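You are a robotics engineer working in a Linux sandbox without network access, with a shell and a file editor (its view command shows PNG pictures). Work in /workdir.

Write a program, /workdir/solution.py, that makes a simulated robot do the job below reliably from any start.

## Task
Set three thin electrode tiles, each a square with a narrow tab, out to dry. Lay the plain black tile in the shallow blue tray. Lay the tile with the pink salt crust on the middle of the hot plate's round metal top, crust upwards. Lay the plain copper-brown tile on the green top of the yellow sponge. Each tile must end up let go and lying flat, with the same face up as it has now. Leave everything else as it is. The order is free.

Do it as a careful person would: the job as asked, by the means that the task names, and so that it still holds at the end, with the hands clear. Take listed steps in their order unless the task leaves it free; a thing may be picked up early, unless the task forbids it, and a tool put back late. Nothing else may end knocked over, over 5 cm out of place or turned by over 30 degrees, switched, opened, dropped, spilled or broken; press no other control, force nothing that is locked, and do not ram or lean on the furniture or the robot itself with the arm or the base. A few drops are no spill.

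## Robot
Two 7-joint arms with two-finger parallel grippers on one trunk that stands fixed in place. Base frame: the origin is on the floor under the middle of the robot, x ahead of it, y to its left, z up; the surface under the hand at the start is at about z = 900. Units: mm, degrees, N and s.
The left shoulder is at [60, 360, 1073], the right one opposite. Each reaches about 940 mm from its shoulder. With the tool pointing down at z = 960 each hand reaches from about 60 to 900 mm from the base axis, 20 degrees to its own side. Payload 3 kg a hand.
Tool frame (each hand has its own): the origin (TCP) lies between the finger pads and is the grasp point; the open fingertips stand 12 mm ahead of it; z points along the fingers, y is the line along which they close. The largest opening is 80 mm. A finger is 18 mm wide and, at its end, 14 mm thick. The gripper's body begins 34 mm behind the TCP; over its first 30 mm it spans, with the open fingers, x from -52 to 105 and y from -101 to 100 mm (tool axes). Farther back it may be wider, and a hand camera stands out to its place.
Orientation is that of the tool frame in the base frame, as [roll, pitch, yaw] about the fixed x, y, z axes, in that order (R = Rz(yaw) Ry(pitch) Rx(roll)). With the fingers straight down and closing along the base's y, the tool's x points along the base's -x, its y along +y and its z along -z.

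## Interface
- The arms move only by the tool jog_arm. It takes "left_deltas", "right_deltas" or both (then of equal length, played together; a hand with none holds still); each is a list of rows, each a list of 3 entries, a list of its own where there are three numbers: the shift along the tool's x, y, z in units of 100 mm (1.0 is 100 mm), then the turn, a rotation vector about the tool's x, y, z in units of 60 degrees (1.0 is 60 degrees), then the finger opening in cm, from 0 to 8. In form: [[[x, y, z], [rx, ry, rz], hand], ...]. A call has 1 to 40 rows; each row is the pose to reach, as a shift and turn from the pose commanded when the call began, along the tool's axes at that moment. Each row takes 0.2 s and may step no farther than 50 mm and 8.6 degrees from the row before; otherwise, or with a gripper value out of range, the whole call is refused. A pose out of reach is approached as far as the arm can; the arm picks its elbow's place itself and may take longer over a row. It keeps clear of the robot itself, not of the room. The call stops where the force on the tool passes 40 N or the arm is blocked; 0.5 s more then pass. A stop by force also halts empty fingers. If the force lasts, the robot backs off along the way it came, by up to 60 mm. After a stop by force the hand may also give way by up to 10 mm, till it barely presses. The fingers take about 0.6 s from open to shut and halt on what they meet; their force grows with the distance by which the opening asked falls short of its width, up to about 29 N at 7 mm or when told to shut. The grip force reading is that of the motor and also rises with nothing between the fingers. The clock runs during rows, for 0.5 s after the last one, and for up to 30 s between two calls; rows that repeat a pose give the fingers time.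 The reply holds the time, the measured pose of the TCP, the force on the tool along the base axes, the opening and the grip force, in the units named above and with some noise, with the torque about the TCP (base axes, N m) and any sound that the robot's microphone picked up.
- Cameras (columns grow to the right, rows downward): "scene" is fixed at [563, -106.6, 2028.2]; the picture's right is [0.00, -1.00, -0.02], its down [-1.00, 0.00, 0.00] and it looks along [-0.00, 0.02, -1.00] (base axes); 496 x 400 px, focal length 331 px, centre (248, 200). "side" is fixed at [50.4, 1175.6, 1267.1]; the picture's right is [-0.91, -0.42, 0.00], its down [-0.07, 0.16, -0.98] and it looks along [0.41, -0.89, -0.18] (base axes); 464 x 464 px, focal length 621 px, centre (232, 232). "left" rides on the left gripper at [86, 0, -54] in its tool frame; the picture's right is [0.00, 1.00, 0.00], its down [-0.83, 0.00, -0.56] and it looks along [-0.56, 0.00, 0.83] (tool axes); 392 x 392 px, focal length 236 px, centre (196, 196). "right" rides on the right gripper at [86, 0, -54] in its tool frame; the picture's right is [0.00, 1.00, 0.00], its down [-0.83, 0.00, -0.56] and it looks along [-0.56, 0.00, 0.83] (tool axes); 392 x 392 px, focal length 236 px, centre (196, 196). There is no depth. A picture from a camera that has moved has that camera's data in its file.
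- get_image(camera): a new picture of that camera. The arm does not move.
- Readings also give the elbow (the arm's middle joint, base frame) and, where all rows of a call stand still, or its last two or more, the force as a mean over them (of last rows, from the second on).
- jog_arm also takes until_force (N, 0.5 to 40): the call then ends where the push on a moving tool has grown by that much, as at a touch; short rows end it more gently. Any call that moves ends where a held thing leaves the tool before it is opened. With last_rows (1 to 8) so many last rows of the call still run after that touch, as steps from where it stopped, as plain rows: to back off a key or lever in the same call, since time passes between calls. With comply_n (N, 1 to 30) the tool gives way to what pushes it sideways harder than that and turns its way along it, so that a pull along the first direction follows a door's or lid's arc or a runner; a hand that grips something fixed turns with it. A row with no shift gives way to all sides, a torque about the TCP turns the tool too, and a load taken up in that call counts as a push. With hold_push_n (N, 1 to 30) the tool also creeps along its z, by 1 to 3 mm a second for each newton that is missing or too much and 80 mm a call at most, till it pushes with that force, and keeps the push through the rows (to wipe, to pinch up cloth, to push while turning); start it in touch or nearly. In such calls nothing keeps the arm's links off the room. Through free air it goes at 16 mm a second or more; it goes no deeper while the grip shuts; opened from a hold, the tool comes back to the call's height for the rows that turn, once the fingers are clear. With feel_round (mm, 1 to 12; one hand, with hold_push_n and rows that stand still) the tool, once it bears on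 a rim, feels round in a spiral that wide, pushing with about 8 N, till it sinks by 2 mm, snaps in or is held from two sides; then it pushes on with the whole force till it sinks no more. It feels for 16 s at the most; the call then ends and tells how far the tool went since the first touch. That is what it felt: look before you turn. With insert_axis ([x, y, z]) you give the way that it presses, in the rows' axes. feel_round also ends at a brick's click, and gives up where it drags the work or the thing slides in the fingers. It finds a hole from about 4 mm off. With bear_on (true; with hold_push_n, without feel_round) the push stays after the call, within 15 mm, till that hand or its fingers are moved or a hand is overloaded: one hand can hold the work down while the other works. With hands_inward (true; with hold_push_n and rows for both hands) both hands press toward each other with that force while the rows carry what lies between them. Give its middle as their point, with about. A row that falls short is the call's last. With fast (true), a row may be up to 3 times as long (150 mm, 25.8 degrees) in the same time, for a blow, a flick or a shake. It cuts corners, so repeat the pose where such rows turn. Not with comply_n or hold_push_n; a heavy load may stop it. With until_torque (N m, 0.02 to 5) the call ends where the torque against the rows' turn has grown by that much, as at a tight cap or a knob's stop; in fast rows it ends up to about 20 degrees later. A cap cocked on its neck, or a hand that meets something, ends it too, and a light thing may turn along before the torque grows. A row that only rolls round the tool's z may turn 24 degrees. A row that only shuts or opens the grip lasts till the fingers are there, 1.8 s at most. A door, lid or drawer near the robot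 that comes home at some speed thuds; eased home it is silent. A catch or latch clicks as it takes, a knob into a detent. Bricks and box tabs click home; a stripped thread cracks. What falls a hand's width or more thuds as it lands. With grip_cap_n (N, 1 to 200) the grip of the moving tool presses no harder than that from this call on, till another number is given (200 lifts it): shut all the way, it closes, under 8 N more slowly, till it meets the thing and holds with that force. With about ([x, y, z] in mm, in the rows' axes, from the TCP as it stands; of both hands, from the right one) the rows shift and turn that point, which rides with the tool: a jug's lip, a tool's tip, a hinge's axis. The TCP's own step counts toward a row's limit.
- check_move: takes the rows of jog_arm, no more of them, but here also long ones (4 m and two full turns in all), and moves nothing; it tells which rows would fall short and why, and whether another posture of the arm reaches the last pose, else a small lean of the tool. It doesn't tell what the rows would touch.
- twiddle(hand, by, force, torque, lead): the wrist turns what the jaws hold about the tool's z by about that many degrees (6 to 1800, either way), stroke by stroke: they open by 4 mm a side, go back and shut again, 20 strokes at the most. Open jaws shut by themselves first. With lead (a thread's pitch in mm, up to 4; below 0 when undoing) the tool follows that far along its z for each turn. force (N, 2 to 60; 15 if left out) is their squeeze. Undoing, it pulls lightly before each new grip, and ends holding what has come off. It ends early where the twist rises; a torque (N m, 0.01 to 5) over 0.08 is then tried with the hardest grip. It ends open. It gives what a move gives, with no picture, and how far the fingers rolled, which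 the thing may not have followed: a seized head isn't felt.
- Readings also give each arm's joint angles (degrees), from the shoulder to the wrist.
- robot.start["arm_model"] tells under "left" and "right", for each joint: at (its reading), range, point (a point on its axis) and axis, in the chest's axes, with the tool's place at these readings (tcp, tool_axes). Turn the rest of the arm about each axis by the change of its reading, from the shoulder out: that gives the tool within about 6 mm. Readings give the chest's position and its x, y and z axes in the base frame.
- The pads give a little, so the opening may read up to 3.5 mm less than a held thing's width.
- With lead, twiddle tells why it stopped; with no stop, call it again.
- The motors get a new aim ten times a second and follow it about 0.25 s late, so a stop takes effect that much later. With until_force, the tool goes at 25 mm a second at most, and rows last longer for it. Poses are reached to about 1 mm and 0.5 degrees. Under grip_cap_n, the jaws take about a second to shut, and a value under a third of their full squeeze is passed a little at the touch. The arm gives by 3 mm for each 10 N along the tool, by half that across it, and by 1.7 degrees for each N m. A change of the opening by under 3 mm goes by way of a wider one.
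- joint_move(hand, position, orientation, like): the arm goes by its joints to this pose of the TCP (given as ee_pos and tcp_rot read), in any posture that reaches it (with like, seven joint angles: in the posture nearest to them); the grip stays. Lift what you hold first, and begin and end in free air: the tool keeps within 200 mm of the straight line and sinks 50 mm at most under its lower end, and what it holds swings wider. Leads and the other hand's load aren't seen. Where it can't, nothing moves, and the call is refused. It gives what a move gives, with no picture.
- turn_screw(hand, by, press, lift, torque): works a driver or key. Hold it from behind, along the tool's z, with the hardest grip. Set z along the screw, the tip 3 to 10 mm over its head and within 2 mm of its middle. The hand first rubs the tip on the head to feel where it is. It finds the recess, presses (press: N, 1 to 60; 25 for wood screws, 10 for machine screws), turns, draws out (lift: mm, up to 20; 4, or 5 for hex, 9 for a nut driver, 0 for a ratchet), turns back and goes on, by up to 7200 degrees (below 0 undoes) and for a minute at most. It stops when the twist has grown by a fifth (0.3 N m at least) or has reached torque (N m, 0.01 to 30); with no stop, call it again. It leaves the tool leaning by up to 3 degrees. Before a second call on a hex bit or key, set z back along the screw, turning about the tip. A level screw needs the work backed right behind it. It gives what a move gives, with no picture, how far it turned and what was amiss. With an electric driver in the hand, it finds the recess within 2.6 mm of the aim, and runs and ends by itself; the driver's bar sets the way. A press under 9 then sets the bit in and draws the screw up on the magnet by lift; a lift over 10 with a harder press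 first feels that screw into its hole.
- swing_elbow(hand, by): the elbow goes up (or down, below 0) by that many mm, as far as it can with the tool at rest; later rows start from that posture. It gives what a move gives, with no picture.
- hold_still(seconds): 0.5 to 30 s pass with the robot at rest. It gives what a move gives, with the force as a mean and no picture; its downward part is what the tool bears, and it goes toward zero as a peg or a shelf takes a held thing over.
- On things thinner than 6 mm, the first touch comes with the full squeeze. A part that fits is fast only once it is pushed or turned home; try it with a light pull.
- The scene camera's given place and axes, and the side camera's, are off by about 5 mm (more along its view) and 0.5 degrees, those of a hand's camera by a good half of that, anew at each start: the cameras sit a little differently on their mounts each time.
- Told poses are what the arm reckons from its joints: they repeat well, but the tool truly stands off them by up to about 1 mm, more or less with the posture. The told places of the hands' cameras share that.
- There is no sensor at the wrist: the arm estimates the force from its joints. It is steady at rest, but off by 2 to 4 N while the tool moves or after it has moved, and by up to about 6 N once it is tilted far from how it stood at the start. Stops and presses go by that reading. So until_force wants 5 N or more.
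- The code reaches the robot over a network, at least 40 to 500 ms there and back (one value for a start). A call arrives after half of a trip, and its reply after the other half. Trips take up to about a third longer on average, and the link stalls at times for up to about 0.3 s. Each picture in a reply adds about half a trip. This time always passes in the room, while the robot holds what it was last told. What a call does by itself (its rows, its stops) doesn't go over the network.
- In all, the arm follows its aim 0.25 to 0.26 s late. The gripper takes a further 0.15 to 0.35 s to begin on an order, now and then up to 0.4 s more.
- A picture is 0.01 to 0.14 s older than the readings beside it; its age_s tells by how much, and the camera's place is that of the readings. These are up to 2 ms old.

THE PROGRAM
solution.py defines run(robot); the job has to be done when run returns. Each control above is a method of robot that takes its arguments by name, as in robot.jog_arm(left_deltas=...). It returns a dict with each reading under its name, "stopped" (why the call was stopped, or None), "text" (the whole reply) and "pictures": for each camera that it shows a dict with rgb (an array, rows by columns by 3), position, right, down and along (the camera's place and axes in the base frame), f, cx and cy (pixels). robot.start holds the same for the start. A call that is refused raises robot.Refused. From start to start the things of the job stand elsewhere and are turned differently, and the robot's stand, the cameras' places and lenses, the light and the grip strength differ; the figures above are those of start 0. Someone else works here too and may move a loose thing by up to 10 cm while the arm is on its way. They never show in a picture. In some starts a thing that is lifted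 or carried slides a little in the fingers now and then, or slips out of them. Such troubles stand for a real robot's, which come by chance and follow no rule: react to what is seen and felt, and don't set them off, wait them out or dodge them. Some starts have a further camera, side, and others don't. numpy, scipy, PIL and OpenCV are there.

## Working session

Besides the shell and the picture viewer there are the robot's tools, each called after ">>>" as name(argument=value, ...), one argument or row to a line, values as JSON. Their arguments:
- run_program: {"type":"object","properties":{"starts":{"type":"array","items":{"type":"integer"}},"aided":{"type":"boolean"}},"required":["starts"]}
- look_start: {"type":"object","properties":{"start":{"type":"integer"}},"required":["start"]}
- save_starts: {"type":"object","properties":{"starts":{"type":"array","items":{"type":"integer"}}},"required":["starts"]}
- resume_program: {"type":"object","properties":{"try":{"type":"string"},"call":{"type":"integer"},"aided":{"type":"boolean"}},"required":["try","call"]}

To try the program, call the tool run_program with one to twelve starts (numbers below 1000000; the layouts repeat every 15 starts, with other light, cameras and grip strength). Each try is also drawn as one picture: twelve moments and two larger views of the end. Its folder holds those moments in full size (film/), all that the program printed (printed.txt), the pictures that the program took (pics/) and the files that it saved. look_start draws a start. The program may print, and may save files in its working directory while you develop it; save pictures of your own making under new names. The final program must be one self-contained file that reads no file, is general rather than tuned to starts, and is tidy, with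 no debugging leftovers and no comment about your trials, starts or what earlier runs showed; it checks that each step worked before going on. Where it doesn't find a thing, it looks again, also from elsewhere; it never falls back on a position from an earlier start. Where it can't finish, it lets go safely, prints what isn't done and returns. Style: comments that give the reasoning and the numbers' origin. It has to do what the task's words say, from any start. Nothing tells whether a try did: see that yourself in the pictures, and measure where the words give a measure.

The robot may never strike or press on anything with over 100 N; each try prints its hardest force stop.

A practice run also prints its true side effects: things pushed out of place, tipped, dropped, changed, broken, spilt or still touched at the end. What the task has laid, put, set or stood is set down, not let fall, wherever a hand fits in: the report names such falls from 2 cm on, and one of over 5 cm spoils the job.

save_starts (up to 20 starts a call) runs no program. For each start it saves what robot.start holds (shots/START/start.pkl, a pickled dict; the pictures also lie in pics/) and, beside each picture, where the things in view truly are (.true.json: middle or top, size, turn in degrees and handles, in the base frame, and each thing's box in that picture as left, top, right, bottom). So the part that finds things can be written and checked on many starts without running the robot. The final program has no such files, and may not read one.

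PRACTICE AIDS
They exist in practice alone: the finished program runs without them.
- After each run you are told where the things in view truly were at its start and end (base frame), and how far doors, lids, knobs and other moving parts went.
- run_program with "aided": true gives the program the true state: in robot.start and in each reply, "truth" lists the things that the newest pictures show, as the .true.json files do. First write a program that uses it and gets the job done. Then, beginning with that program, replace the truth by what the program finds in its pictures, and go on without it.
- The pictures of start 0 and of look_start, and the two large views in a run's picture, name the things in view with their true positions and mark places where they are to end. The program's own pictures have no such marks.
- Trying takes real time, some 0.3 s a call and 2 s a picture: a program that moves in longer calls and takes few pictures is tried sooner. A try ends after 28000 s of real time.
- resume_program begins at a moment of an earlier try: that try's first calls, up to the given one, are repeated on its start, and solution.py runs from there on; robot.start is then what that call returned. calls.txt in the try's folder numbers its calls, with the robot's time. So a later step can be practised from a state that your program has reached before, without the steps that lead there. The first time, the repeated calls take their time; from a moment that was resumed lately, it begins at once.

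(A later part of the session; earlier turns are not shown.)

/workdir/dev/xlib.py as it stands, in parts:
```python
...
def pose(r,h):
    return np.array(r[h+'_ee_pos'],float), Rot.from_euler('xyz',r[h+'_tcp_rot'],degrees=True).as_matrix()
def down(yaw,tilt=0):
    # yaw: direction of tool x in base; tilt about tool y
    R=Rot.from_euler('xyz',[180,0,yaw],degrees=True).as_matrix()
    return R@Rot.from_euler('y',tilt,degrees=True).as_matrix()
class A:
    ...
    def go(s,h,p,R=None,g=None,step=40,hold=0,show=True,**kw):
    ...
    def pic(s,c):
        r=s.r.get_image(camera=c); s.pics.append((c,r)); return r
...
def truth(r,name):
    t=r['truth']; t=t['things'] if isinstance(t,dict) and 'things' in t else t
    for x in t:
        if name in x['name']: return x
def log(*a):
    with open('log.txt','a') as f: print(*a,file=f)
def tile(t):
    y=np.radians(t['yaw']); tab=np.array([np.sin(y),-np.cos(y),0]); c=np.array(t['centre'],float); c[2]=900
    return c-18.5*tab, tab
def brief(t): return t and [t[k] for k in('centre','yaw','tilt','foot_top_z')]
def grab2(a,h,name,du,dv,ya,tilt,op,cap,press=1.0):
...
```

View /tmp/a.png

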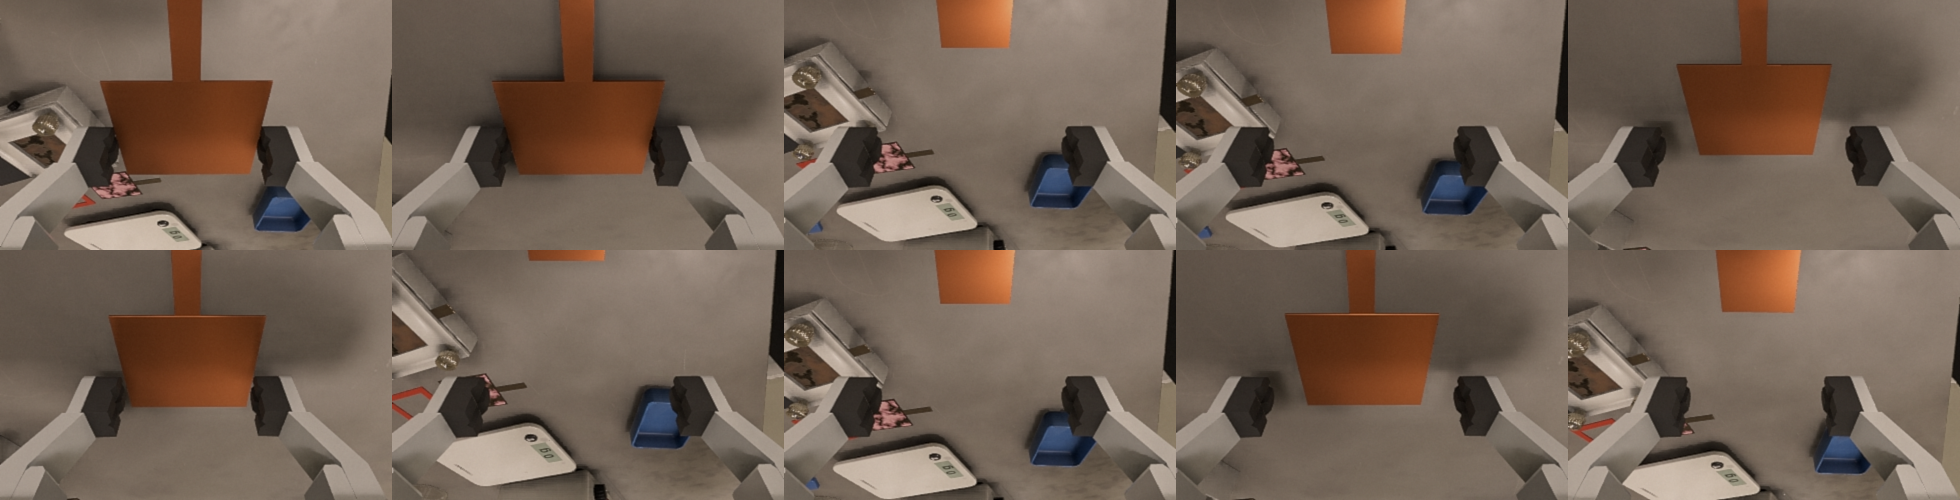

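```bash
cd /workdir/dev; cat > e6.py <<'E'
def run(robot):
    a=A(robot); h='right'; n='copper'
    a.go('left',[330,520,1150],down(180),show=False)
    sx=(truth(robot.start,'salt') or truth(a.pic('scene'),'salt'))['centre'][0]; edge=350+round((sx-677)/50)*50
    for rep in range(2):
        for k in range(4):
            p,R=grab2(a,h,n,0,0,0,0,80,200,press=0)
            if abs(a.last[h+'_finger_gap']-61)<1:
                t=truth(a.pic(h),n); sq,u=tile(t); turn=Rot.from_euler('z',180-np.degrees(np.arctan2(u[1],u[0])),degrees=True).as_matrix()
                a.go(h,p+[0,0,6],R,show=False); a.go(h,[edge+36,-130,p[2]+6],turn@R,step=20,show=False); r=a.go(h,[edge+36,-130,p[2]+1.5],hold=1,show=False)
                if r[h+'_finger_gap']>55: break
            a.go(h,a.cmd[h][0]+[0,0,1],g=80,hold=4,show=False); a.go(h,a.cmd[h][0]+[0,0,100],show=False)
        a.go(h,a.cmd[h][0],g=80,hold=4,show=False); a.go(h,a.cmd[h][0]+[0,0,100],show=False)
        t=truth(a.pic(h),n); sq,u=tile(t); R=down(np.degrees(np.arctan2(u[1],u[0]))); p=sq+u*54+[0,0,5]
        log('edge',edge,brief(t))
        a.go(h,p+[0,0,40],R,g=30,hold=2,show=False); a.go(h,p,R,step=10,hold=1,until_force=10,show=False); a.go(h,p,R,g=0,hold=4)
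        a.go(h,p+[0,0,30],R,step=10,show=False); s=''; t0=a.last['time_s']
        for k in range(16):
            r=a.go(h,p+[120,(0,60,0,-60)[k%4],(30,100,100)[k%3]],R,step=15,show=False)
            if r[h+'_finger_gap']<5: s+=' DROP t=%.1f z=%.0f'%(r['time_s']-t0,r[h+'_ee_pos'][2]-p[2]); break
            t=truth(a.pic(h),n); d=R.T@(np.array(t['centre'])-pose(r,h)[0]); s+=' (%.0f %.0f t%d)'%(d[0],d[2],t['tilt'])
        log('   ',s, 'T=%.0f'%(r['time_s']-t0))
        p=a.cmd[h][0]; a.go(h,[p[0],p[1],914],R,step=10,show=False); a.go(h,[p[0],p[1],914],R,g=40,hold=4,show=False); a.go(h,[p[0],p[1],1030],R,show=False)
E
cat xlib.py e6.py > ../solution.py
```

```text
(no output)
```

>>> run_program(
  starts=[0,15,8,14],
  aided=true,
)

```text
start 0: the program crashed; ended at 28 s after 21 calls; force stops 0; side effects: none; picture: runs/008_start0/film.png
truly, at the start (base frame, mm): graphite electrode middle [812.0, -112.0, 901.0], turned -32.0 degrees; parts tray middle [446.0, 138.0, 911.0], turned 12.0 degrees; salt-crusted titanium electrode middle [677.0, 88.0, 900.0], turned -98.0 degrees; hot plate top [730.0, 400.0, 980.0], turned -90.0 degrees; copper electrode middle [381.0, -12.0, 900.0], turned -12.0 degrees; sponge middle [579.0, -477.0, 916.0]; white screw cap middle [640.0, -308.0, 971.0], turned -90.0 degrees; red screw cap middle [650.0, -250.0, 971.0], turned -90.0 degrees; sample jar middle [640.0, -308.0, 937.0], turned -90.0 degrees; yellow screw cap middle [655.0, -175.0, 971.0], turned -90.0 degrees; red buffer jar middle [650.0, -250.0, 937.0], turned -90.0 degrees; meter probe middle [735.0, -324.0, 985.0], turned -90.0 degrees; yellow buffer jar middle [655.0, -175.0, 937.0], turned -90.0 degrees; meter power key middle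 [695.0, -375.0, 934.0], slid to -0.0 (shut 0.0, open 2.0); calibration key middle [695.0, -425.0, 934.0], slid to -0.0 (shut 0.0, open 2.0); heat knob middle [626.0, 360.0, 932.0], turned to 0.0 degrees (shut 0.0, open 270.0)
truly, at the end (base frame, mm): graphite electrode middle [812.0, -112.0, 901.0], turned -32.0 degrees; parts tray middle [446.0, 138.0, 911.0], turned 12.0 degrees; salt-crusted titanium electrode middle [677.0, 88.0, 900.0], turned -98.0 degrees; hot plate top [730.0, 400.0, 980.0], turned -90.0 degrees; copper electrode middle [374.0, -36.0, 900.0], turned -27.0 degrees; sponge middle [579.0, -477.0, 916.0]; thumb nut middle [645.0, -80.0, 933.0], turned -90.0 degrees; yellow screw cap middle [655.0, -175.0, 971.0], turned -90.0 degrees; yellow buffer jar middle [655.0, -175.0, 937.0], turned -90.0 degrees; red screw cap middle [650.0, -250.0, 971.0], turned -90.0 degrees; thumb nut middle [645.0, 0.0, 933.0], turned -90.0 degrees; red buffer jar middle [650.0, -250.0, 937.0], turned -90.0 degrees; white screw cap middle [640.0, -308.0, 971.0], turned -90.0 degrees; stained titanium electrode middle [666.0, -40.0, 922.0], turned -90.0 degrees; cell window frame middle [685.0, -40.0, 924.0], turned -90.0 degrees; sample jar middle [640.0, -308.0, 937.0], turned -90.0 degrees
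truly, parts that move: meter power key slides from 0 (shut) to 2 (open) mm: -0 at the start, -0 to -0 on the way, -0 at the end; calibration key slides from 0 (shut) to 2 (open) mm: -0 at the start, -0 to -0 on the way, -0 at the end; heat knob turns from 0 (shut) to 270 (open) degrees: 0 at the start, 0 to 0 on the way, 0 at the end; bench scale tare button slides from 0 (shut) to 2 (open) mm: -0 at the start, -0 to -0 on the way, -0 at the end
Traceback (most recent call last):
  File "solution.py", line 62, in run
    p,R=grab2(a,h,n,0,0,0,0,80,200,press=0)
        ~~~~~^^^^^^^^^^^^^^^^^^^^^^^^^^^^^^
  File "solution.py", line 51, in grab2
    r=a.go(h,g+[0,0,-8],R,step=2,until_force=6,show=False)
  File "solution.py", line 21, in go
    r=s.r.jog_arm(**{h+'_deltas':s.rows(h,p,R,s.g[h],step,hold=hold)},**kw)
Refused: the rows must be a list of 1 to 40 entries

start 15: the program ran to its end; ended at 152 s after 110 calls; force stops 0; side effects: none; picture: runs/008_start15/film.png
truly, at the start (base frame, mm): graphite electrode middle [812.0, -112.0, 901.0], turned -32.0 degrees; parts tray middle [446.0, 138.0, 911.0], turned 12.0 degrees; salt-crusted titanium electrode middle [677.0, 87.0, 900.0], turned -98.0 degrees; hot plate top [730.0, 400.0, 980.0], turned -90.0 degrees; copper electrode middle [381.0, -12.0, 900.0], turned -13.0 degrees; sponge middle [579.0, -477.0, 916.0]; yellow screw cap middle [655.0, -175.0, 971.0], turned -90.0 degrees; red screw cap middle [650.0, -250.0, 971.0], turned -90.0 degrees; white screw cap middle [640.0, -308.0, 971.0], turned -90.0 degrees; yellow buffer jar middle [655.0, -175.0, 937.0], turned -90.0 degrees; red buffer jar middle [650.0, -250.0, 937.0], turned -90.0 degrees; meter probe middle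 [735.0, -324.0, 985.0], turned -90.0 degrees; thumb nut middle [645.0, -80.0, 933.0], turned -90.0 degrees; sample jar middle [640.0, -308.0, 937.0], turned -90.0 degrees; tube fitting middle [685.0, -90.0, 912.0], turned -90.0 degrees; thumb nut middle [725.0, -80.0, 933.0], turned -90.0 degrees
truly, at the end (base frame, mm): graphite electrode middle [812.0, -112.0, 901.0], turned -32.0 degrees; parts tray middle [446.0, 138.0, 911.0], turned 12.0 degrees; salt-crusted titanium electrode middle [677.0, 87.0, 900.0], turned -98.0 degrees; hot plate top [730.0, 400.0, 980.0], turned -90.0 degrees; copper electrode middle [472.0, -134.0, 900.0], turned -98.0 degrees; sponge middle [579.0, -477.0, 916.0]; yellow screw cap middle [655.0, -175.0, 971.0], turned -90.0 degrees; thumb nut middle [645.0, -80.0, 933.0], turned -90.0 degrees; yellow buffer jar middle [655.0, -175.0, 937.0], turned -90.0 degrees; red screw cap middle [650.0, -250.0, 971.0], turned -90.0 degrees; red buffer jar middle [650.0, -250.0, 937.0], turned -90.0 degrees; thumb nut middle [645.0, 0.0, 933.0], turned -90.0 degrees; tube fitting middle [685.0, -90.0, 912.0], turned -90.0 degrees; white screw cap middle [640.0, -308.0, 971.0], turned -90.0 degrees; stained titanium electrode middle [666.0, -40.0, 922.0], turned -90.0 degrees; cell window frame middle [685.0, -40.0, 924.0], turned -90.0 degrees
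truly, parts that move: bench scale tare button slides from 0 (shut) to 2 (open) mm: -0 at the start, -0 to -0 on the way, -0 at the end

start 8: the program crashed; ended at 48 s after 40 calls; force stops 0; side effects: none; picture: runs/008_start8/film.png
truly, at the start (base frame, mm): graphite electrode middle [733.0, -71.0, 901.0], turned -101.0 degrees; parts tray middle [453.0, 4.0, 911.0], turned -176.0 degrees; salt-crusted titanium electrode middle [577.0, 38.0, 900.0], turned -98.0 degrees; hot plate top [630.0, 350.0, 980.0], turned -90.0 degrees; copper electrode middle [415.0, -180.0, 900.0], turned 29.0 degrees; sponge middle [446.0, -449.0, 916.0]; red screw cap middle [550.0, -300.0, 971.0], turned -90.0 degrees; yellow screw cap middle [555.0, -225.0, 971.0], turned -90.0 degrees; white screw cap middle [540.0, -358.0, 971.0], turned -90.0 degrees; blue bottle cap middle [810.0, 50.0, 1040.0], turned -175.0 degrees; bench scale middle [635.0, 175.0, 909.0], turned -90.0 degrees; bench scale tare button middle [561.0, 126.0, 919.0], slid to -0.0 (shut 0.0, open 2.0); red buffer jar middle [550.0, -300.0, 937.0], turned -90.0 degrees; yellow buffer jar middle [555.0, -225.0, 937.0], turned -90.0 degrees; meter probe middle [635.0, -374.0, 985.0], turned -90.0 degrees; sample jar middle [540.0, -358.0, 937.0], turned -90.0 degrees
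truly, at the end (base frame, mm): graphite electrode middle [733.0, -71.0, 901.0], turned -101.0 degrees; parts tray middle [453.0, 4.0, 911.0], turned -176.0 degrees; salt-crusted titanium electrode middle [577.0, 38.0, 900.0], turned -98.0 degrees; hot plate top [630.0, 350.0, 980.0], turned -90.0 degrees; copper electrode middle [318.0, -154.0, 900.0], turned -43.0 degrees; sponge middle [446.0, -449.0, 916.0]; thumb nut middle [545.0, -130.0, 933.0], turned -90.0 degrees; yellow screw cap middle [555.0, -225.0, 971.0], turned -90.0 degrees; thumb nut middle [545.0, -50.0, 933.0], turned -90.0 degrees; yellow buffer jar middle [555.0, -225.0, 937.0], turned -90.0 degrees; stained titanium electrode middle [566.0, -90.0, 922.0], turned -90.0 degrees; cell window frame middle [585.0, -90.0, 924.0], turned -90.0 degrees; red screw cap middle [550.0, -300.0, 971.0], turned -90.0 degrees; spare cell block middle [585.0, -90.0, 919.0], turned -90.0 degrees; red buffer jar middle [550.0, -300.0, 937.0], turned -90.0 degrees; bath time knob middle [516.0, 525.0, 926.0], turned to 0.0 degrees (shut 0.0, open 270.0)
truly, parts that move: bench scale tare button slides from 0 (shut) to 2 (open) mm: -0 at the start, -0 to -0 on the way, -0 at the end; bath time knob turns from 0 (shut) to 270 (open) degrees: 0 at the start, 0 to 0 on the way, 0 at the end
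Traceback (most recent call last):
  File "solution.py", line 62, in run
    p,R=grab2(a,h,n,0,0,0,0,80,200,press=0)
        ~~~~~^^^^^^^^^^^^^^^^^^^^^^^^^^^^^^
  File "solution.py", line 51, in grab2
    r=a.go(h,g+[0,0,-8],R,step=2,until_force=6,show=False)
  File "solution.py", line 21, in go
    r=s.r.jog_arm(**{h+'_deltas':s.rows(h,p,R,s.g[h],step,hold=hold)},**kw)
Refused: the rows must be a list of 1 to 40 entries

start 14: the program ran to its end; ended at 94 s after 78 calls; force stops 1, the hardest at 40 N; side effects: none; picture: runs/008_start14/film.png
truly, at the start (base frame, mm): graphite electrode middle [880.0, 182.0, 901.0], turned -58.0 degrees; parts tray middle [393.0, 215.0, 911.0], turned -127.0 degrees; salt-crusted titanium electrode middle [527.0, 187.0, 900.0], turned -98.0 degrees; hot plate top [580.0, 500.0, 980.0], turned -90.0 degrees; copper electrode middle [388.0, -48.0, 900.0], turned 82.0 degrees; sponge middle [315.0, -313.0, 916.0]; meter probe middle [585.0, -224.0, 985.0], turned -90.0 degrees; yellow screw cap middle [505.0, -75.0, 971.0], turned -90.0 degrees; red screw cap middle [500.0, -150.0, 971.0], turned -90.0 degrees; dial middle [700.0, -145.0, 948.0], turned to 0.0 degrees (shut 0.0, open 355.0); thumb nut middle [575.0, 20.0, 933.0], turned -90.0 degrees; yellow buffer jar middle [505.0, -75.0, 937.0], turned -90.0 degrees; white screw cap middle [490.0, -208.0, 971.0], turned -90.0 degrees; kitchen timer middle [700.0, -145.0, 917.0], turned -90.0 degrees; red buffer jar middle [500.0, -150.0, 937.0], turned -90.0 degrees; large beaker middle [770.0, -40.0, 947.0], turned -90.0 degrees
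truly, at the end (base frame, mm): graphite electrode middle [880.0, 182.0, 901.0], turned -58.0 degrees; parts tray middle [393.0, 215.0, 911.0], turned -127.0 degrees; salt-crusted titanium electrode middle [527.0, 187.0, 900.0], turned -98.0 degrees; hot plate top [580.0, 500.0, 980.0], turned -90.0 degrees; copper electrode middle [336.0, -188.0, 900.0], turned -90.0 degrees; sponge middle [315.0, -313.0, 916.0]; white screw cap middle [490.0, -208.0, 971.0], turned -90.0 degrees; red screw cap middle [500.0, -150.0, 971.0], turned -90.0 degrees; sample jar middle [490.0, -208.0, 937.0], turned -90.0 degrees; red buffer jar middle [500.0, -150.0, 937.0], turned -90.0 degrees; yellow screw cap middle [505.0, -75.0, 971.0], turned -90.0 degrees; yellow buffer jar middle [505.0, -75.0, 937.0], turned -90.0 degrees; heat knob middle [476.0, 460.0, 932.0], turned to 0.0 degrees (shut 0.0, open 270.0); meter power key middle [545.0, -275.0, 934.0], slid to -0.0 (shut 0.0, open 2.0); meter probe middle [585.0, -224.0, 985.0], turned -90.0 degrees; stirring rod middle [472.0, 580.0, 903.0], turned -90.0 degrees
truly, parts that move: dial turns from 0 (shut) to 355 (open) degrees: 0 at the start, 0 to 0 on the way, 0 at the end; heat knob turns from 0 (shut) to 270 (open) degrees: 0 at the start, 0 to 0 on the way, 0 at the end; bath time knob turns from 0 (shut) to 270 (open) degrees: 0 at the start, 0 to 0 on the way, 0 at the end; meter power key slides from 0 (shut) to 2 (open) mm: -0 at the start, -0 to -0 on the way, -0 at the end; calibration key slides from 0 (shut) to 2 (open) mm: -0 at the start, -0 to -0 on the way, -0 at the end
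```

```bash
cd /workdir/runs; for d in 008*/; do echo $d; cat ${d}log.txt | sed 's/grab copper//; s/right -> .*gap/gap/'; done
```

```text
008_start0/
 cap 200 z 912.2 gap 61.0 29.2 None
008_start14/
 cap 200 z 911.5 gap 60.8 30.9 None
edge 200 [[251.0, -131.0, 900.0], -32.0, 0, [900.0, 901.0]]
gap 27.0 1.9 ): the force on the tool passed 
     DROP t=2.1 z=29 T=2
 cap 200 z 912.1 gap 60.8 31.3 None
edge 200 [[216.0, -129.0, 900.0], -90.0, 0, [900.0, 901.0]]
gap 9.0 30.3 
     (-36 6 t2) (-37 7 t2) (-36 7 t2) (-36 7 t4) (-36 7 t4) (-36 8 t4) (-36 7 t4) (-36 7 t4) (-36 7 t4) (-35 8 t4) (-36 8 t4) (-36 8 t4) (-36 8 t4) (-36 8 t4) (-36 8 t4) (-36 8 t4) T=30
008_start15/
moved [ 34.24728203 -53.33420821   0.        ]
 cap 200 z 913.0 gap 60.7 39.8 None
 cap 200 z 913.0 gap 60.7 40.1 None
edge 350 [[367.0, -129.0, 900.0], -90.0, 0, [900.0, 901.0]]
gap 8.6 40.0 
     (-36 6 t3) (-35 7 t3) (-35 7 t3) (-36 7 t3) (-35 6 t3) (-35 7 t3) (-36 7 t3) (-35 7 t3) (-36 8 t3) (-35 7 t3) (-35 6 t3) (-36 7 t3) (-35 7 t3) (-36 7 t3) DROP t=35.2 z=100 T=35
 cap 200 z 913.1 gap 60.7 40.2 None
edge 350 [[369.0, -130.0, 900.0], -90.0, 0, [900.0, 901.0]]
gap 8.6 40.0 
     (-35 4 t0) (-35 4 t0) (-36 4 t0) (-35 5 t0) (-36 4 t0) (-35 3 t0) (-35 4 t0) (-35 5 t0) (-18 103 t1) DROP t=22.4 z=100 T=22
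008_start8/
 cap 200 z 913.5 gap 0.0 34.5 None
 cap 200 z 912.3 gap 60.8 43.6 None
edge 250 [[318.0, -154.0, 900.0], -43.0, 0, [900.0, 901.0]]
gap 0.0 34.0 
     DROP t=0.9 z=112 T=1
```

```bash
cd /workdir/dev; cat > e7.py <<'E'
def run(robot):
    a=A(robot); h='right'; n='copper'
    a.go('left',[330,520,1150],down(180),show=False)
    def aim():
        t=truth(a.pic(h),n) or truth(a.pic('scene'),n)
        sq,u=tile(t); y=np.degrees(np.arctan2(u[1],u[0]))
        return sq+[0,0,12],max([down(y),down(y+180)],key=lambda R:R[:,0]@[-1,.3,0])
    def st(r): return '%.1f F%.0f g%.1f/%.0f%s |'%(r[h+'_ee_pos'][2],r[h+'_ft_force'][2],r[h+'_finger_gap'],r[h+'_gripper_force'],' STOP' if r['stopped'] and 'passed' in r['stopped'] else '')
    g,R=aim(); a.go(h,g+[0,0,110],R,g=80,show=False,hold=1)
    for k in range(12):
        c0,c1=[(5,200),(5,20),(3,12),(8,200)][k%4]
        for _ in range(3):
            g,R=aim(); a.go(h,g+[0,0,10],R,g=72,show=False,hold=1,grip_cap_n=200)
            if k>0 or np.linalg.norm(aim()[0]-g)<3: break
        r=a.go(h,g+[0,0,-8],R,step=2,until_force=5,show=False); s=st(r)
        p=pose(r,h)[0]; a.cmd[h]=(p,R)
        for _ in range(3):
            r=a.go(h,p,R,g=0,hold=5,grip_cap_n=c0,show=False); s+=st(r)
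            if not r['stopped']: break
        r=a.go(h,p-[0,0,4],R,step=2,hold=1,show=False); s+=st(r)
        r=a.go(h,p-[0,0,4],R,hold=4,grip_cap_n=c1,show=False); s+=st(r)
        T=Rot.from_euler('z',25,degrees=True).as_matrix()
        for j,(q,RR) in enumerate([(p+[0,0,30],R),(p+[0,-60,40],T@R),(p+[0,0,30],R),(p+[0,0,2],R)]):
            r=a.go(h,q,RR,step=(10,30,30,10)[j],show=False)
            if r[h+'_finger_gap']<55 or r['stopped']: s+=' DROP %d'%j; break
        log(c0,c1,s)
        a.go(h,a.cmd[h][0],g=80,hold=3,show=False,grip_cap_n=200); a.go(h,p+[0,0,50],R,show=False)
E
cat xlib.py e7.py > ../solution.py
```

```text
(no output)
```

>>> run_program(
  starts=[2,5,8],
  aided=true,
)

```text
start 2: the program ran to its end; ended at 225 s after 131 calls; force stops 1, the hardest at 40 N; side effects: none; picture: runs/009_start2/film.png
truly, at the start (base frame, mm): graphite electrode middle [772.0, 45.0, 901.0], turned 92.0 degrees; parts tray middle [434.0, 264.0, 911.0], turned -116.0 degrees; salt-crusted titanium electrode middle [627.0, 137.0, 900.0], turned -98.0 degrees; hot plate top [680.0, 450.0, 980.0], turned -90.0 degrees; copper electrode middle [415.0, -92.0, 900.0], turned -23.0 degrees; sponge middle [409.0, -379.0, 916.0]; yellow screw cap middle [605.0, -125.0, 971.0], turned -90.0 degrees; red screw cap middle [600.0, -200.0, 971.0], turned -90.0 degrees; white screw cap middle [590.0, -258.0, 971.0], turned -90.0 degrees; yellow buffer jar middle [605.0, -125.0, 937.0], turned -90.0 degrees; red buffer jar middle [600.0, -200.0, 937.0], turned -90.0 degrees; heat knob middle [576.0, 410.0, 932.0], turned to 0.0 degrees (shut 0.0, open 270.0); meter probe middle [685.0, -274.0, 985.0], turned -90.0 degrees; thumb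 nut middle [595.0, -30.0, 933.0], turned -90.0 degrees; sample jar middle [590.0, -258.0, 937.0], turned -90.0 degrees; hot plate middle [673.0, 450.0, 940.0], turned -90.0 degrees
truly, at the end (base frame, mm): graphite electrode middle [772.0, 45.0, 901.0], turned 92.0 degrees; parts tray middle [434.0, 264.0, 911.0], turned -116.0 degrees; salt-crusted titanium electrode middle [627.0, 137.0, 900.0], turned -98.0 degrees; hot plate top [680.0, 450.0, 980.0], turned -90.0 degrees; copper electrode middle [418.0, -199.0, 900.0], turned 19.0 degrees; sponge middle [409.0, -379.0, 916.0]; red screw cap middle [600.0, -200.0, 971.0], turned -90.0 degrees; red buffer jar middle [600.0, -200.0, 937.0], turned -90.0 degrees; white screw cap middle [590.0, -258.0, 971.0], turned -90.0 degrees; sample jar middle [590.0, -258.0, 937.0], turned -90.0 degrees; yellow screw cap middle [605.0, -125.0, 971.0], turned -90.0 degrees; yellow buffer jar middle [605.0, -125.0, 937.0], turned -90.0 degrees; thumb nut middle [595.0, -30.0, 933.0], turned -90.0 degrees; meter probe middle [685.0, -274.0, 985.0], turned -90.0 degrees; stained titanium electrode middle [616.0, 10.0, 922.0], turned -90.0 degrees; thumb nut middle [595.0, 50.0, 933.0], turned -90.0 degrees
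truly, parts that move: heat knob turns from 0 (shut) to 270 (open) degrees: 0 at the start, 0 to 0 on the way, 0 at the end

start 5: the program ran to its end; ended at 201 s after 140 calls; force stops 0; side effects: none; picture: runs/009_start5/film.png
truly, at the start (base frame, mm): graphite electrode middle [798.0, -72.0, 901.0], turned -163.0 degrees; parts tray middle [492.0, 287.0, 911.0], turned -173.0 degrees; salt-crusted titanium electrode middle [677.0, 87.0, 900.0], turned -98.0 degrees; hot plate top [730.0, 400.0, 980.0], turned -90.0 degrees; copper electrode middle [422.0, -5.0, 900.0], turned -103.0 degrees; sponge middle [467.0, -444.0, 916.0]; yellow screw cap middle [655.0, -175.0, 971.0], turned -90.0 degrees; red screw cap middle [650.0, -250.0, 971.0], turned -90.0 degrees; white screw cap middle [640.0, -308.0, 971.0], turned -90.0 degrees; yellow buffer jar middle [655.0, -175.0, 937.0], turned -90.0 degrees; red buffer jar middle [650.0, -250.0, 937.0], turned -90.0 degrees; sample jar middle [640.0, -308.0, 937.0], turned -90.0 degrees; thumb nut middle [645.0, -80.0, 933.0], turned -90.0 degrees; meter probe middle [735.0, -324.0, 985.0], turned -90.0 degrees; tube fitting middle [685.0, -90.0, 912.0], turned -90.0 degrees; thumb nut middle [725.0, -80.0, 933.0], turned -90.0 degrees
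truly, at the end (base frame, mm): graphite electrode middle [798.0, -72.0, 901.0], turned -163.0 degrees; parts tray middle [492.0, 287.0, 911.0], turned -173.0 degrees; salt-crusted titanium electrode middle [677.0, 87.0, 900.0], turned -98.0 degrees; hot plate top [730.0, 400.0, 980.0], turned -90.0 degrees; copper electrode middle [419.0, -32.0, 900.0], turned -92.0 degrees; sponge middle [467.0, -444.0, 916.0]; thumb nut middle [645.0, 0.0, 933.0], turned -90.0 degrees; thumb nut middle [645.0, -80.0, 933.0], turned -90.0 degrees; stained titanium electrode middle [666.0, -40.0, 922.0], turned -90.0 degrees; cell window frame middle [685.0, -40.0, 924.0], turned -90.0 degrees; spare cell block middle [685.0, -40.0, 919.0], turned -90.0 degrees; yellow screw cap middle [655.0, -175.0, 971.0], turned -90.0 degrees; yellow buffer jar middle [655.0, -175.0, 937.0], turned -90.0 degrees; thumb nut middle [725.0, 0.0, 933.0], turned -90.0 degrees; thumb nut middle [725.0, -80.0, 933.0], turned -90.0 degrees; red screw cap middle [650.0, -250.0, 971.0], turned -90.0 degrees
truly, parts that move: bench scale tare button slides from 0 (shut) to 2 (open) mm: -0 at the start, -0 to -0 on the way, -0 at the end

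start 8: the program ran to its end; ended at 214 s after 138 calls; force stops 0; side effects: none; picture: runs/009_start8/film.png
truly, at the start (base frame, mm): graphite electrode middle [733.0, -71.0, 901.0], turned -101.0 degrees; parts tray middle [453.0, 4.0, 911.0], turned -176.0 degrees; salt-crusted titanium electrode middle [577.0, 38.0, 900.0], turned -98.0 degrees; hot plate top [630.0, 350.0, 980.0], turned -90.0 degrees; copper electrode middle [415.0, -180.0, 900.0], turned 29.0 degrees; sponge middle [446.0, -449.0, 916.0]; red screw cap middle [550.0, -300.0, 971.0], turned -90.0 degrees; yellow screw cap middle [555.0, -225.0, 971.0], turned -90.0 degrees; white screw cap middle [540.0, -358.0, 971.0], turned -90.0 degrees; blue bottle cap middle [810.0, 50.0, 1040.0], turned -175.0 degrees; bench scale middle [635.0, 175.0, 909.0], turned -90.0 degrees; bench scale tare button middle [561.0, 126.0, 919.0], slid to -0.0 (shut 0.0, open 2.0); red buffer jar middle [550.0, -300.0, 937.0], turned -90.0 degrees; yellow buffer jar middle [555.0, -225.0, 937.0], turned -90.0 degrees; meter probe middle [635.0, -374.0, 985.0], turned -90.0 degrees; sample jar middle [540.0, -358.0, 937.0], turned -90.0 degrees
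truly, at the end (base frame, mm): graphite electrode middle [733.0, -71.0, 901.0], turned -101.0 degrees; parts tray middle [453.0, 4.0, 911.0], turned -176.0 degrees; salt-crusted titanium electrode middle [577.0, 38.0, 900.0], turned -98.0 degrees; hot plate top [630.0, 350.0, 980.0], turned -90.0 degrees; copper electrode middle [418.0, -248.0, 900.0], turned 60.0 degrees; sponge middle [446.0, -449.0, 916.0]; yellow screw cap middle [555.0, -225.0, 971.0], turned -90.0 degrees; yellow buffer jar middle [555.0, -225.0, 937.0], turned -90.0 degrees; red screw cap middle [550.0, -300.0, 971.0], turned -90.0 degrees; red buffer jar middle [550.0, -300.0, 937.0], turned -90.0 degrees; thumb nut middle [545.0, -130.0, 933.0], turned -90.0 degrees; white screw cap middle [540.0, -358.0, 971.0], turned -90.0 degrees; sample jar middle [540.0, -358.0, 937.0], turned -90.0 degrees; stained titanium electrode middle [566.0, -90.0, 922.0], turned -90.0 degrees; thumb nut middle [545.0, -50.0, 933.0], turned -90.0 degrees; cell window frame middle [585.0, -90.0, 924.0], turned -90.0 degrees
truly, parts that move: bench scale tare button slides from 0 (shut) to 2 (open) mm: -0 at the start, -0 to -0 on the way, -0 at the end; bath time knob turns from 0 (shut) to 270 (open) degrees: 0 at the start, 0 to 0 on the way, 0 at the end; meter power key slides from 0 (shut) to 2 (open) mm: -0 at the start, -0 to -0 on the way, -0 at the end; calibration key slides from 0 (shut) to 2 (open) mm: -0 at the start, -0 to -0 on the way, -0 at the end
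```

```bash
cd /workdir/runs; for d in 009*/; do echo $d; cat ${d}log.txt | sed 's/91\([0-9]\.\)/\1/g'; done
```

```text
009_start2/
5 200 2.9 F1 g71.9/0 |2.9 F0 g61.5/6 |2.9 F10 g61.5/6 |2.9 F10 g60.9/38 | DROP 2
5 20 3.2 F1 g71.9/0 |3.2 F1 g61.5/5 |3.1 F12 g61.5/4 |3.0 F15 g60.9/18 | DROP 1
3 12 3.3 F0 g71.6/0 |3.2 F0 g61.5/5 |3.0 F13 g61.5/5 |3.0 F13 g61.2/11 |
8 200 3.0 F1 g71.9/0 |3.0 F1 g61.5/6 |2.9 F13 g61.5/6 |2.9 F12 g60.9/38 | DROP 0
5 200 3.3 F1 g71.9/0 |3.3 F1 g61.5/6 |3.0 F14 g61.5/6 |2.9 F12 g60.9/38 | DROP 1
5 20 2.9 F1 g71.9/0 |2.9 F1 g70.8/0 STOP |3.0 F0 g61.5/7 |2.8 F12 g61.5/7 |3.0 F12 g61.2/19 | DROP 1
3 12 3.2 F0 g71.6/0 |3.3 F0 g61.8/5 |3.0 F3 g61.5/4 |3.0 F11 g61.5/12 | DROP 0
8 200 3.2 F1 g71.9/0 |3.1 F1 g61.5/6 |3.1 F13 g61.5/5 |3.1 F12 g60.9/38 |
5 200 2.9 F-0 g71.9/0 |3.1 F-0 g61.8/3 |2.9 F9 g61.8/3 |3.1 F9 g60.9/38 |
5 20 3.1 F1 g71.9/0 |3.3 F-1 g61.5/7 |3.0 F12 g61.5/7 |3.0 F14 g60.9/19 |
3 12 3.1 F1 g71.9/0 |3.2 F0 g61.5/6 |3.1 F11 g61.5/6 |3.1 F11 g61.2/12 | DROP 1
8 200 3.1 F1 g71.9/0 |3.0 F0 g61.5/9 |3.0 F13 g61.5/10 |2.8 F13 g60.6/38 | DROP 0
009_start5/
5 200 2.3 F2 g72.0/0 |2.3 F1 g61.7/4 |2.3 F11 g61.7/4 |2.3 F11 g61.0/20 |
5 20 2.4 F2 g72.0/0 |2.4 F1 g61.7/6 |2.3 F12 g61.4/6 |2.2 F10 g61.0/21 |
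3 12 2.2 F3 g72.0/0 |2.2 F2 g61.7/4 |2.2 F11 g61.7/3 |2.2 F10 g61.4/10 |
8 200 2.4 F2 g72.0/0 |2.5 F1 g61.4/6 |2.3 F11 g61.4/6 |2.3 F10 g61.0/21 |
5 200 2.2 F2 g72.0/0 |2.3 F2 g61.7/4 |2.2 F11 g61.7/4 |2.3 F8 g61.0/20 |
5 20 2.5 F2 g72.0/0 |2.5 F1 g61.7/4 |2.5 F9 g61.7/4 |2.1 F6 g61.0/20 |
3 12 2.3 F2 g72.0/0 |2.2 F2 g61.7/4 |2.1 F10 g61.7/4 |2.1 F10 g61.4/10 |
8 200 2.3 F2 g72.0/0 |2.3 F1 g61.4/7 |2.3 F10 g61.4/7 |2.3 F9 g61.0/20 |
5 200 2.3 F0 g72.0/0 |2.3 F1 g61.7/6 |2.3 F10 g61.7/6 |2.3 F8 g61.0/21 | DROP 0
5 20 2.3 F2 g72.0/0 |2.3 F1 g61.7/4 |2.3 F10 g61.7/4 |2.3 F10 g61.0/20 |
3 12 2.3 F0 g72.0/0 |2.3 F-1 g61.9/2 |2.2 F10 g61.9/2 |2.2 F8 g61.2/11 | DROP 1
8 200 2.4 F0 g71.5/0 |2.5 F0 g61.4/7 |2.4 F10 g61.4/6 |2.3 F10 g61.0/21 | DROP 0
009_start8/
5 200 2.5 F2 g72.0/0 |2.6 F2 g61.5/6 |2.3 F11 g61.5/6 |2.3 F11 g60.8/41 |
5 20 2.5 F1 g71.7/0 |2.7 F1 g61.5/8 |2.4 F9 g61.5/8 |2.6 F10 g61.0/22 | DROP 0
3 12 2.4 F2 g71.5/0 |2.4 F2 g61.6/6 |2.3 F7 g61.6/6 |2.5 F9 g61.2/12 |
8 200 2.5 F0 g72.0/0 |2.4 F2 g61.5/7 |2.3 F9 g61.5/7 |2.3 F10 g60.8/40 |
5 200 2.4 F-0 g71.7/0 |2.3 F1 g61.5/9 |2.3 F11 g61.5/8 |2.3 F12 g60.8/41 | DROP 1
5 20 2.5 F2 g72.0/0 |2.5 F2 g61.7/4 |2.4 F7 g61.7/4 |2.4 F8 g61.0/19 |
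3 12 2.3 F2 g72.0/0 |2.3 F1 g61.6/5 |2.5 F10 g61.6/4 |2.4 F10 g61.2/12 | DROP 1
8 200 2.4 F1 g72.0/0 |2.5 F0 g61.5/7 |2.3 F13 g61.5/7 |2.5 F10 g60.8/41 |
5 200 2.5 F3 g71.7/0 |2.5 F3 g61.5/8 |2.4 F13 g61.5/8 |2.4 F13 g60.8/41 |
5 20 2.6 F4 g71.7/0 |2.6 F2 g61.6/5 |2.5 F13 g61.6/5 |2.4 F11 g61.0/21 |
3 12 2.5 F1 g72.0/0 |2.5 F0 g61.7/2 |2.4 F11 g61.7/2 |2.4 F11 g61.3/11 |
8 200 2.7 F2 g72.0/0 |2.7 F2 g61.6/6 |2.5 F12 g61.5/6 |2.5 F10 g60.8/40 | DROP 0
```

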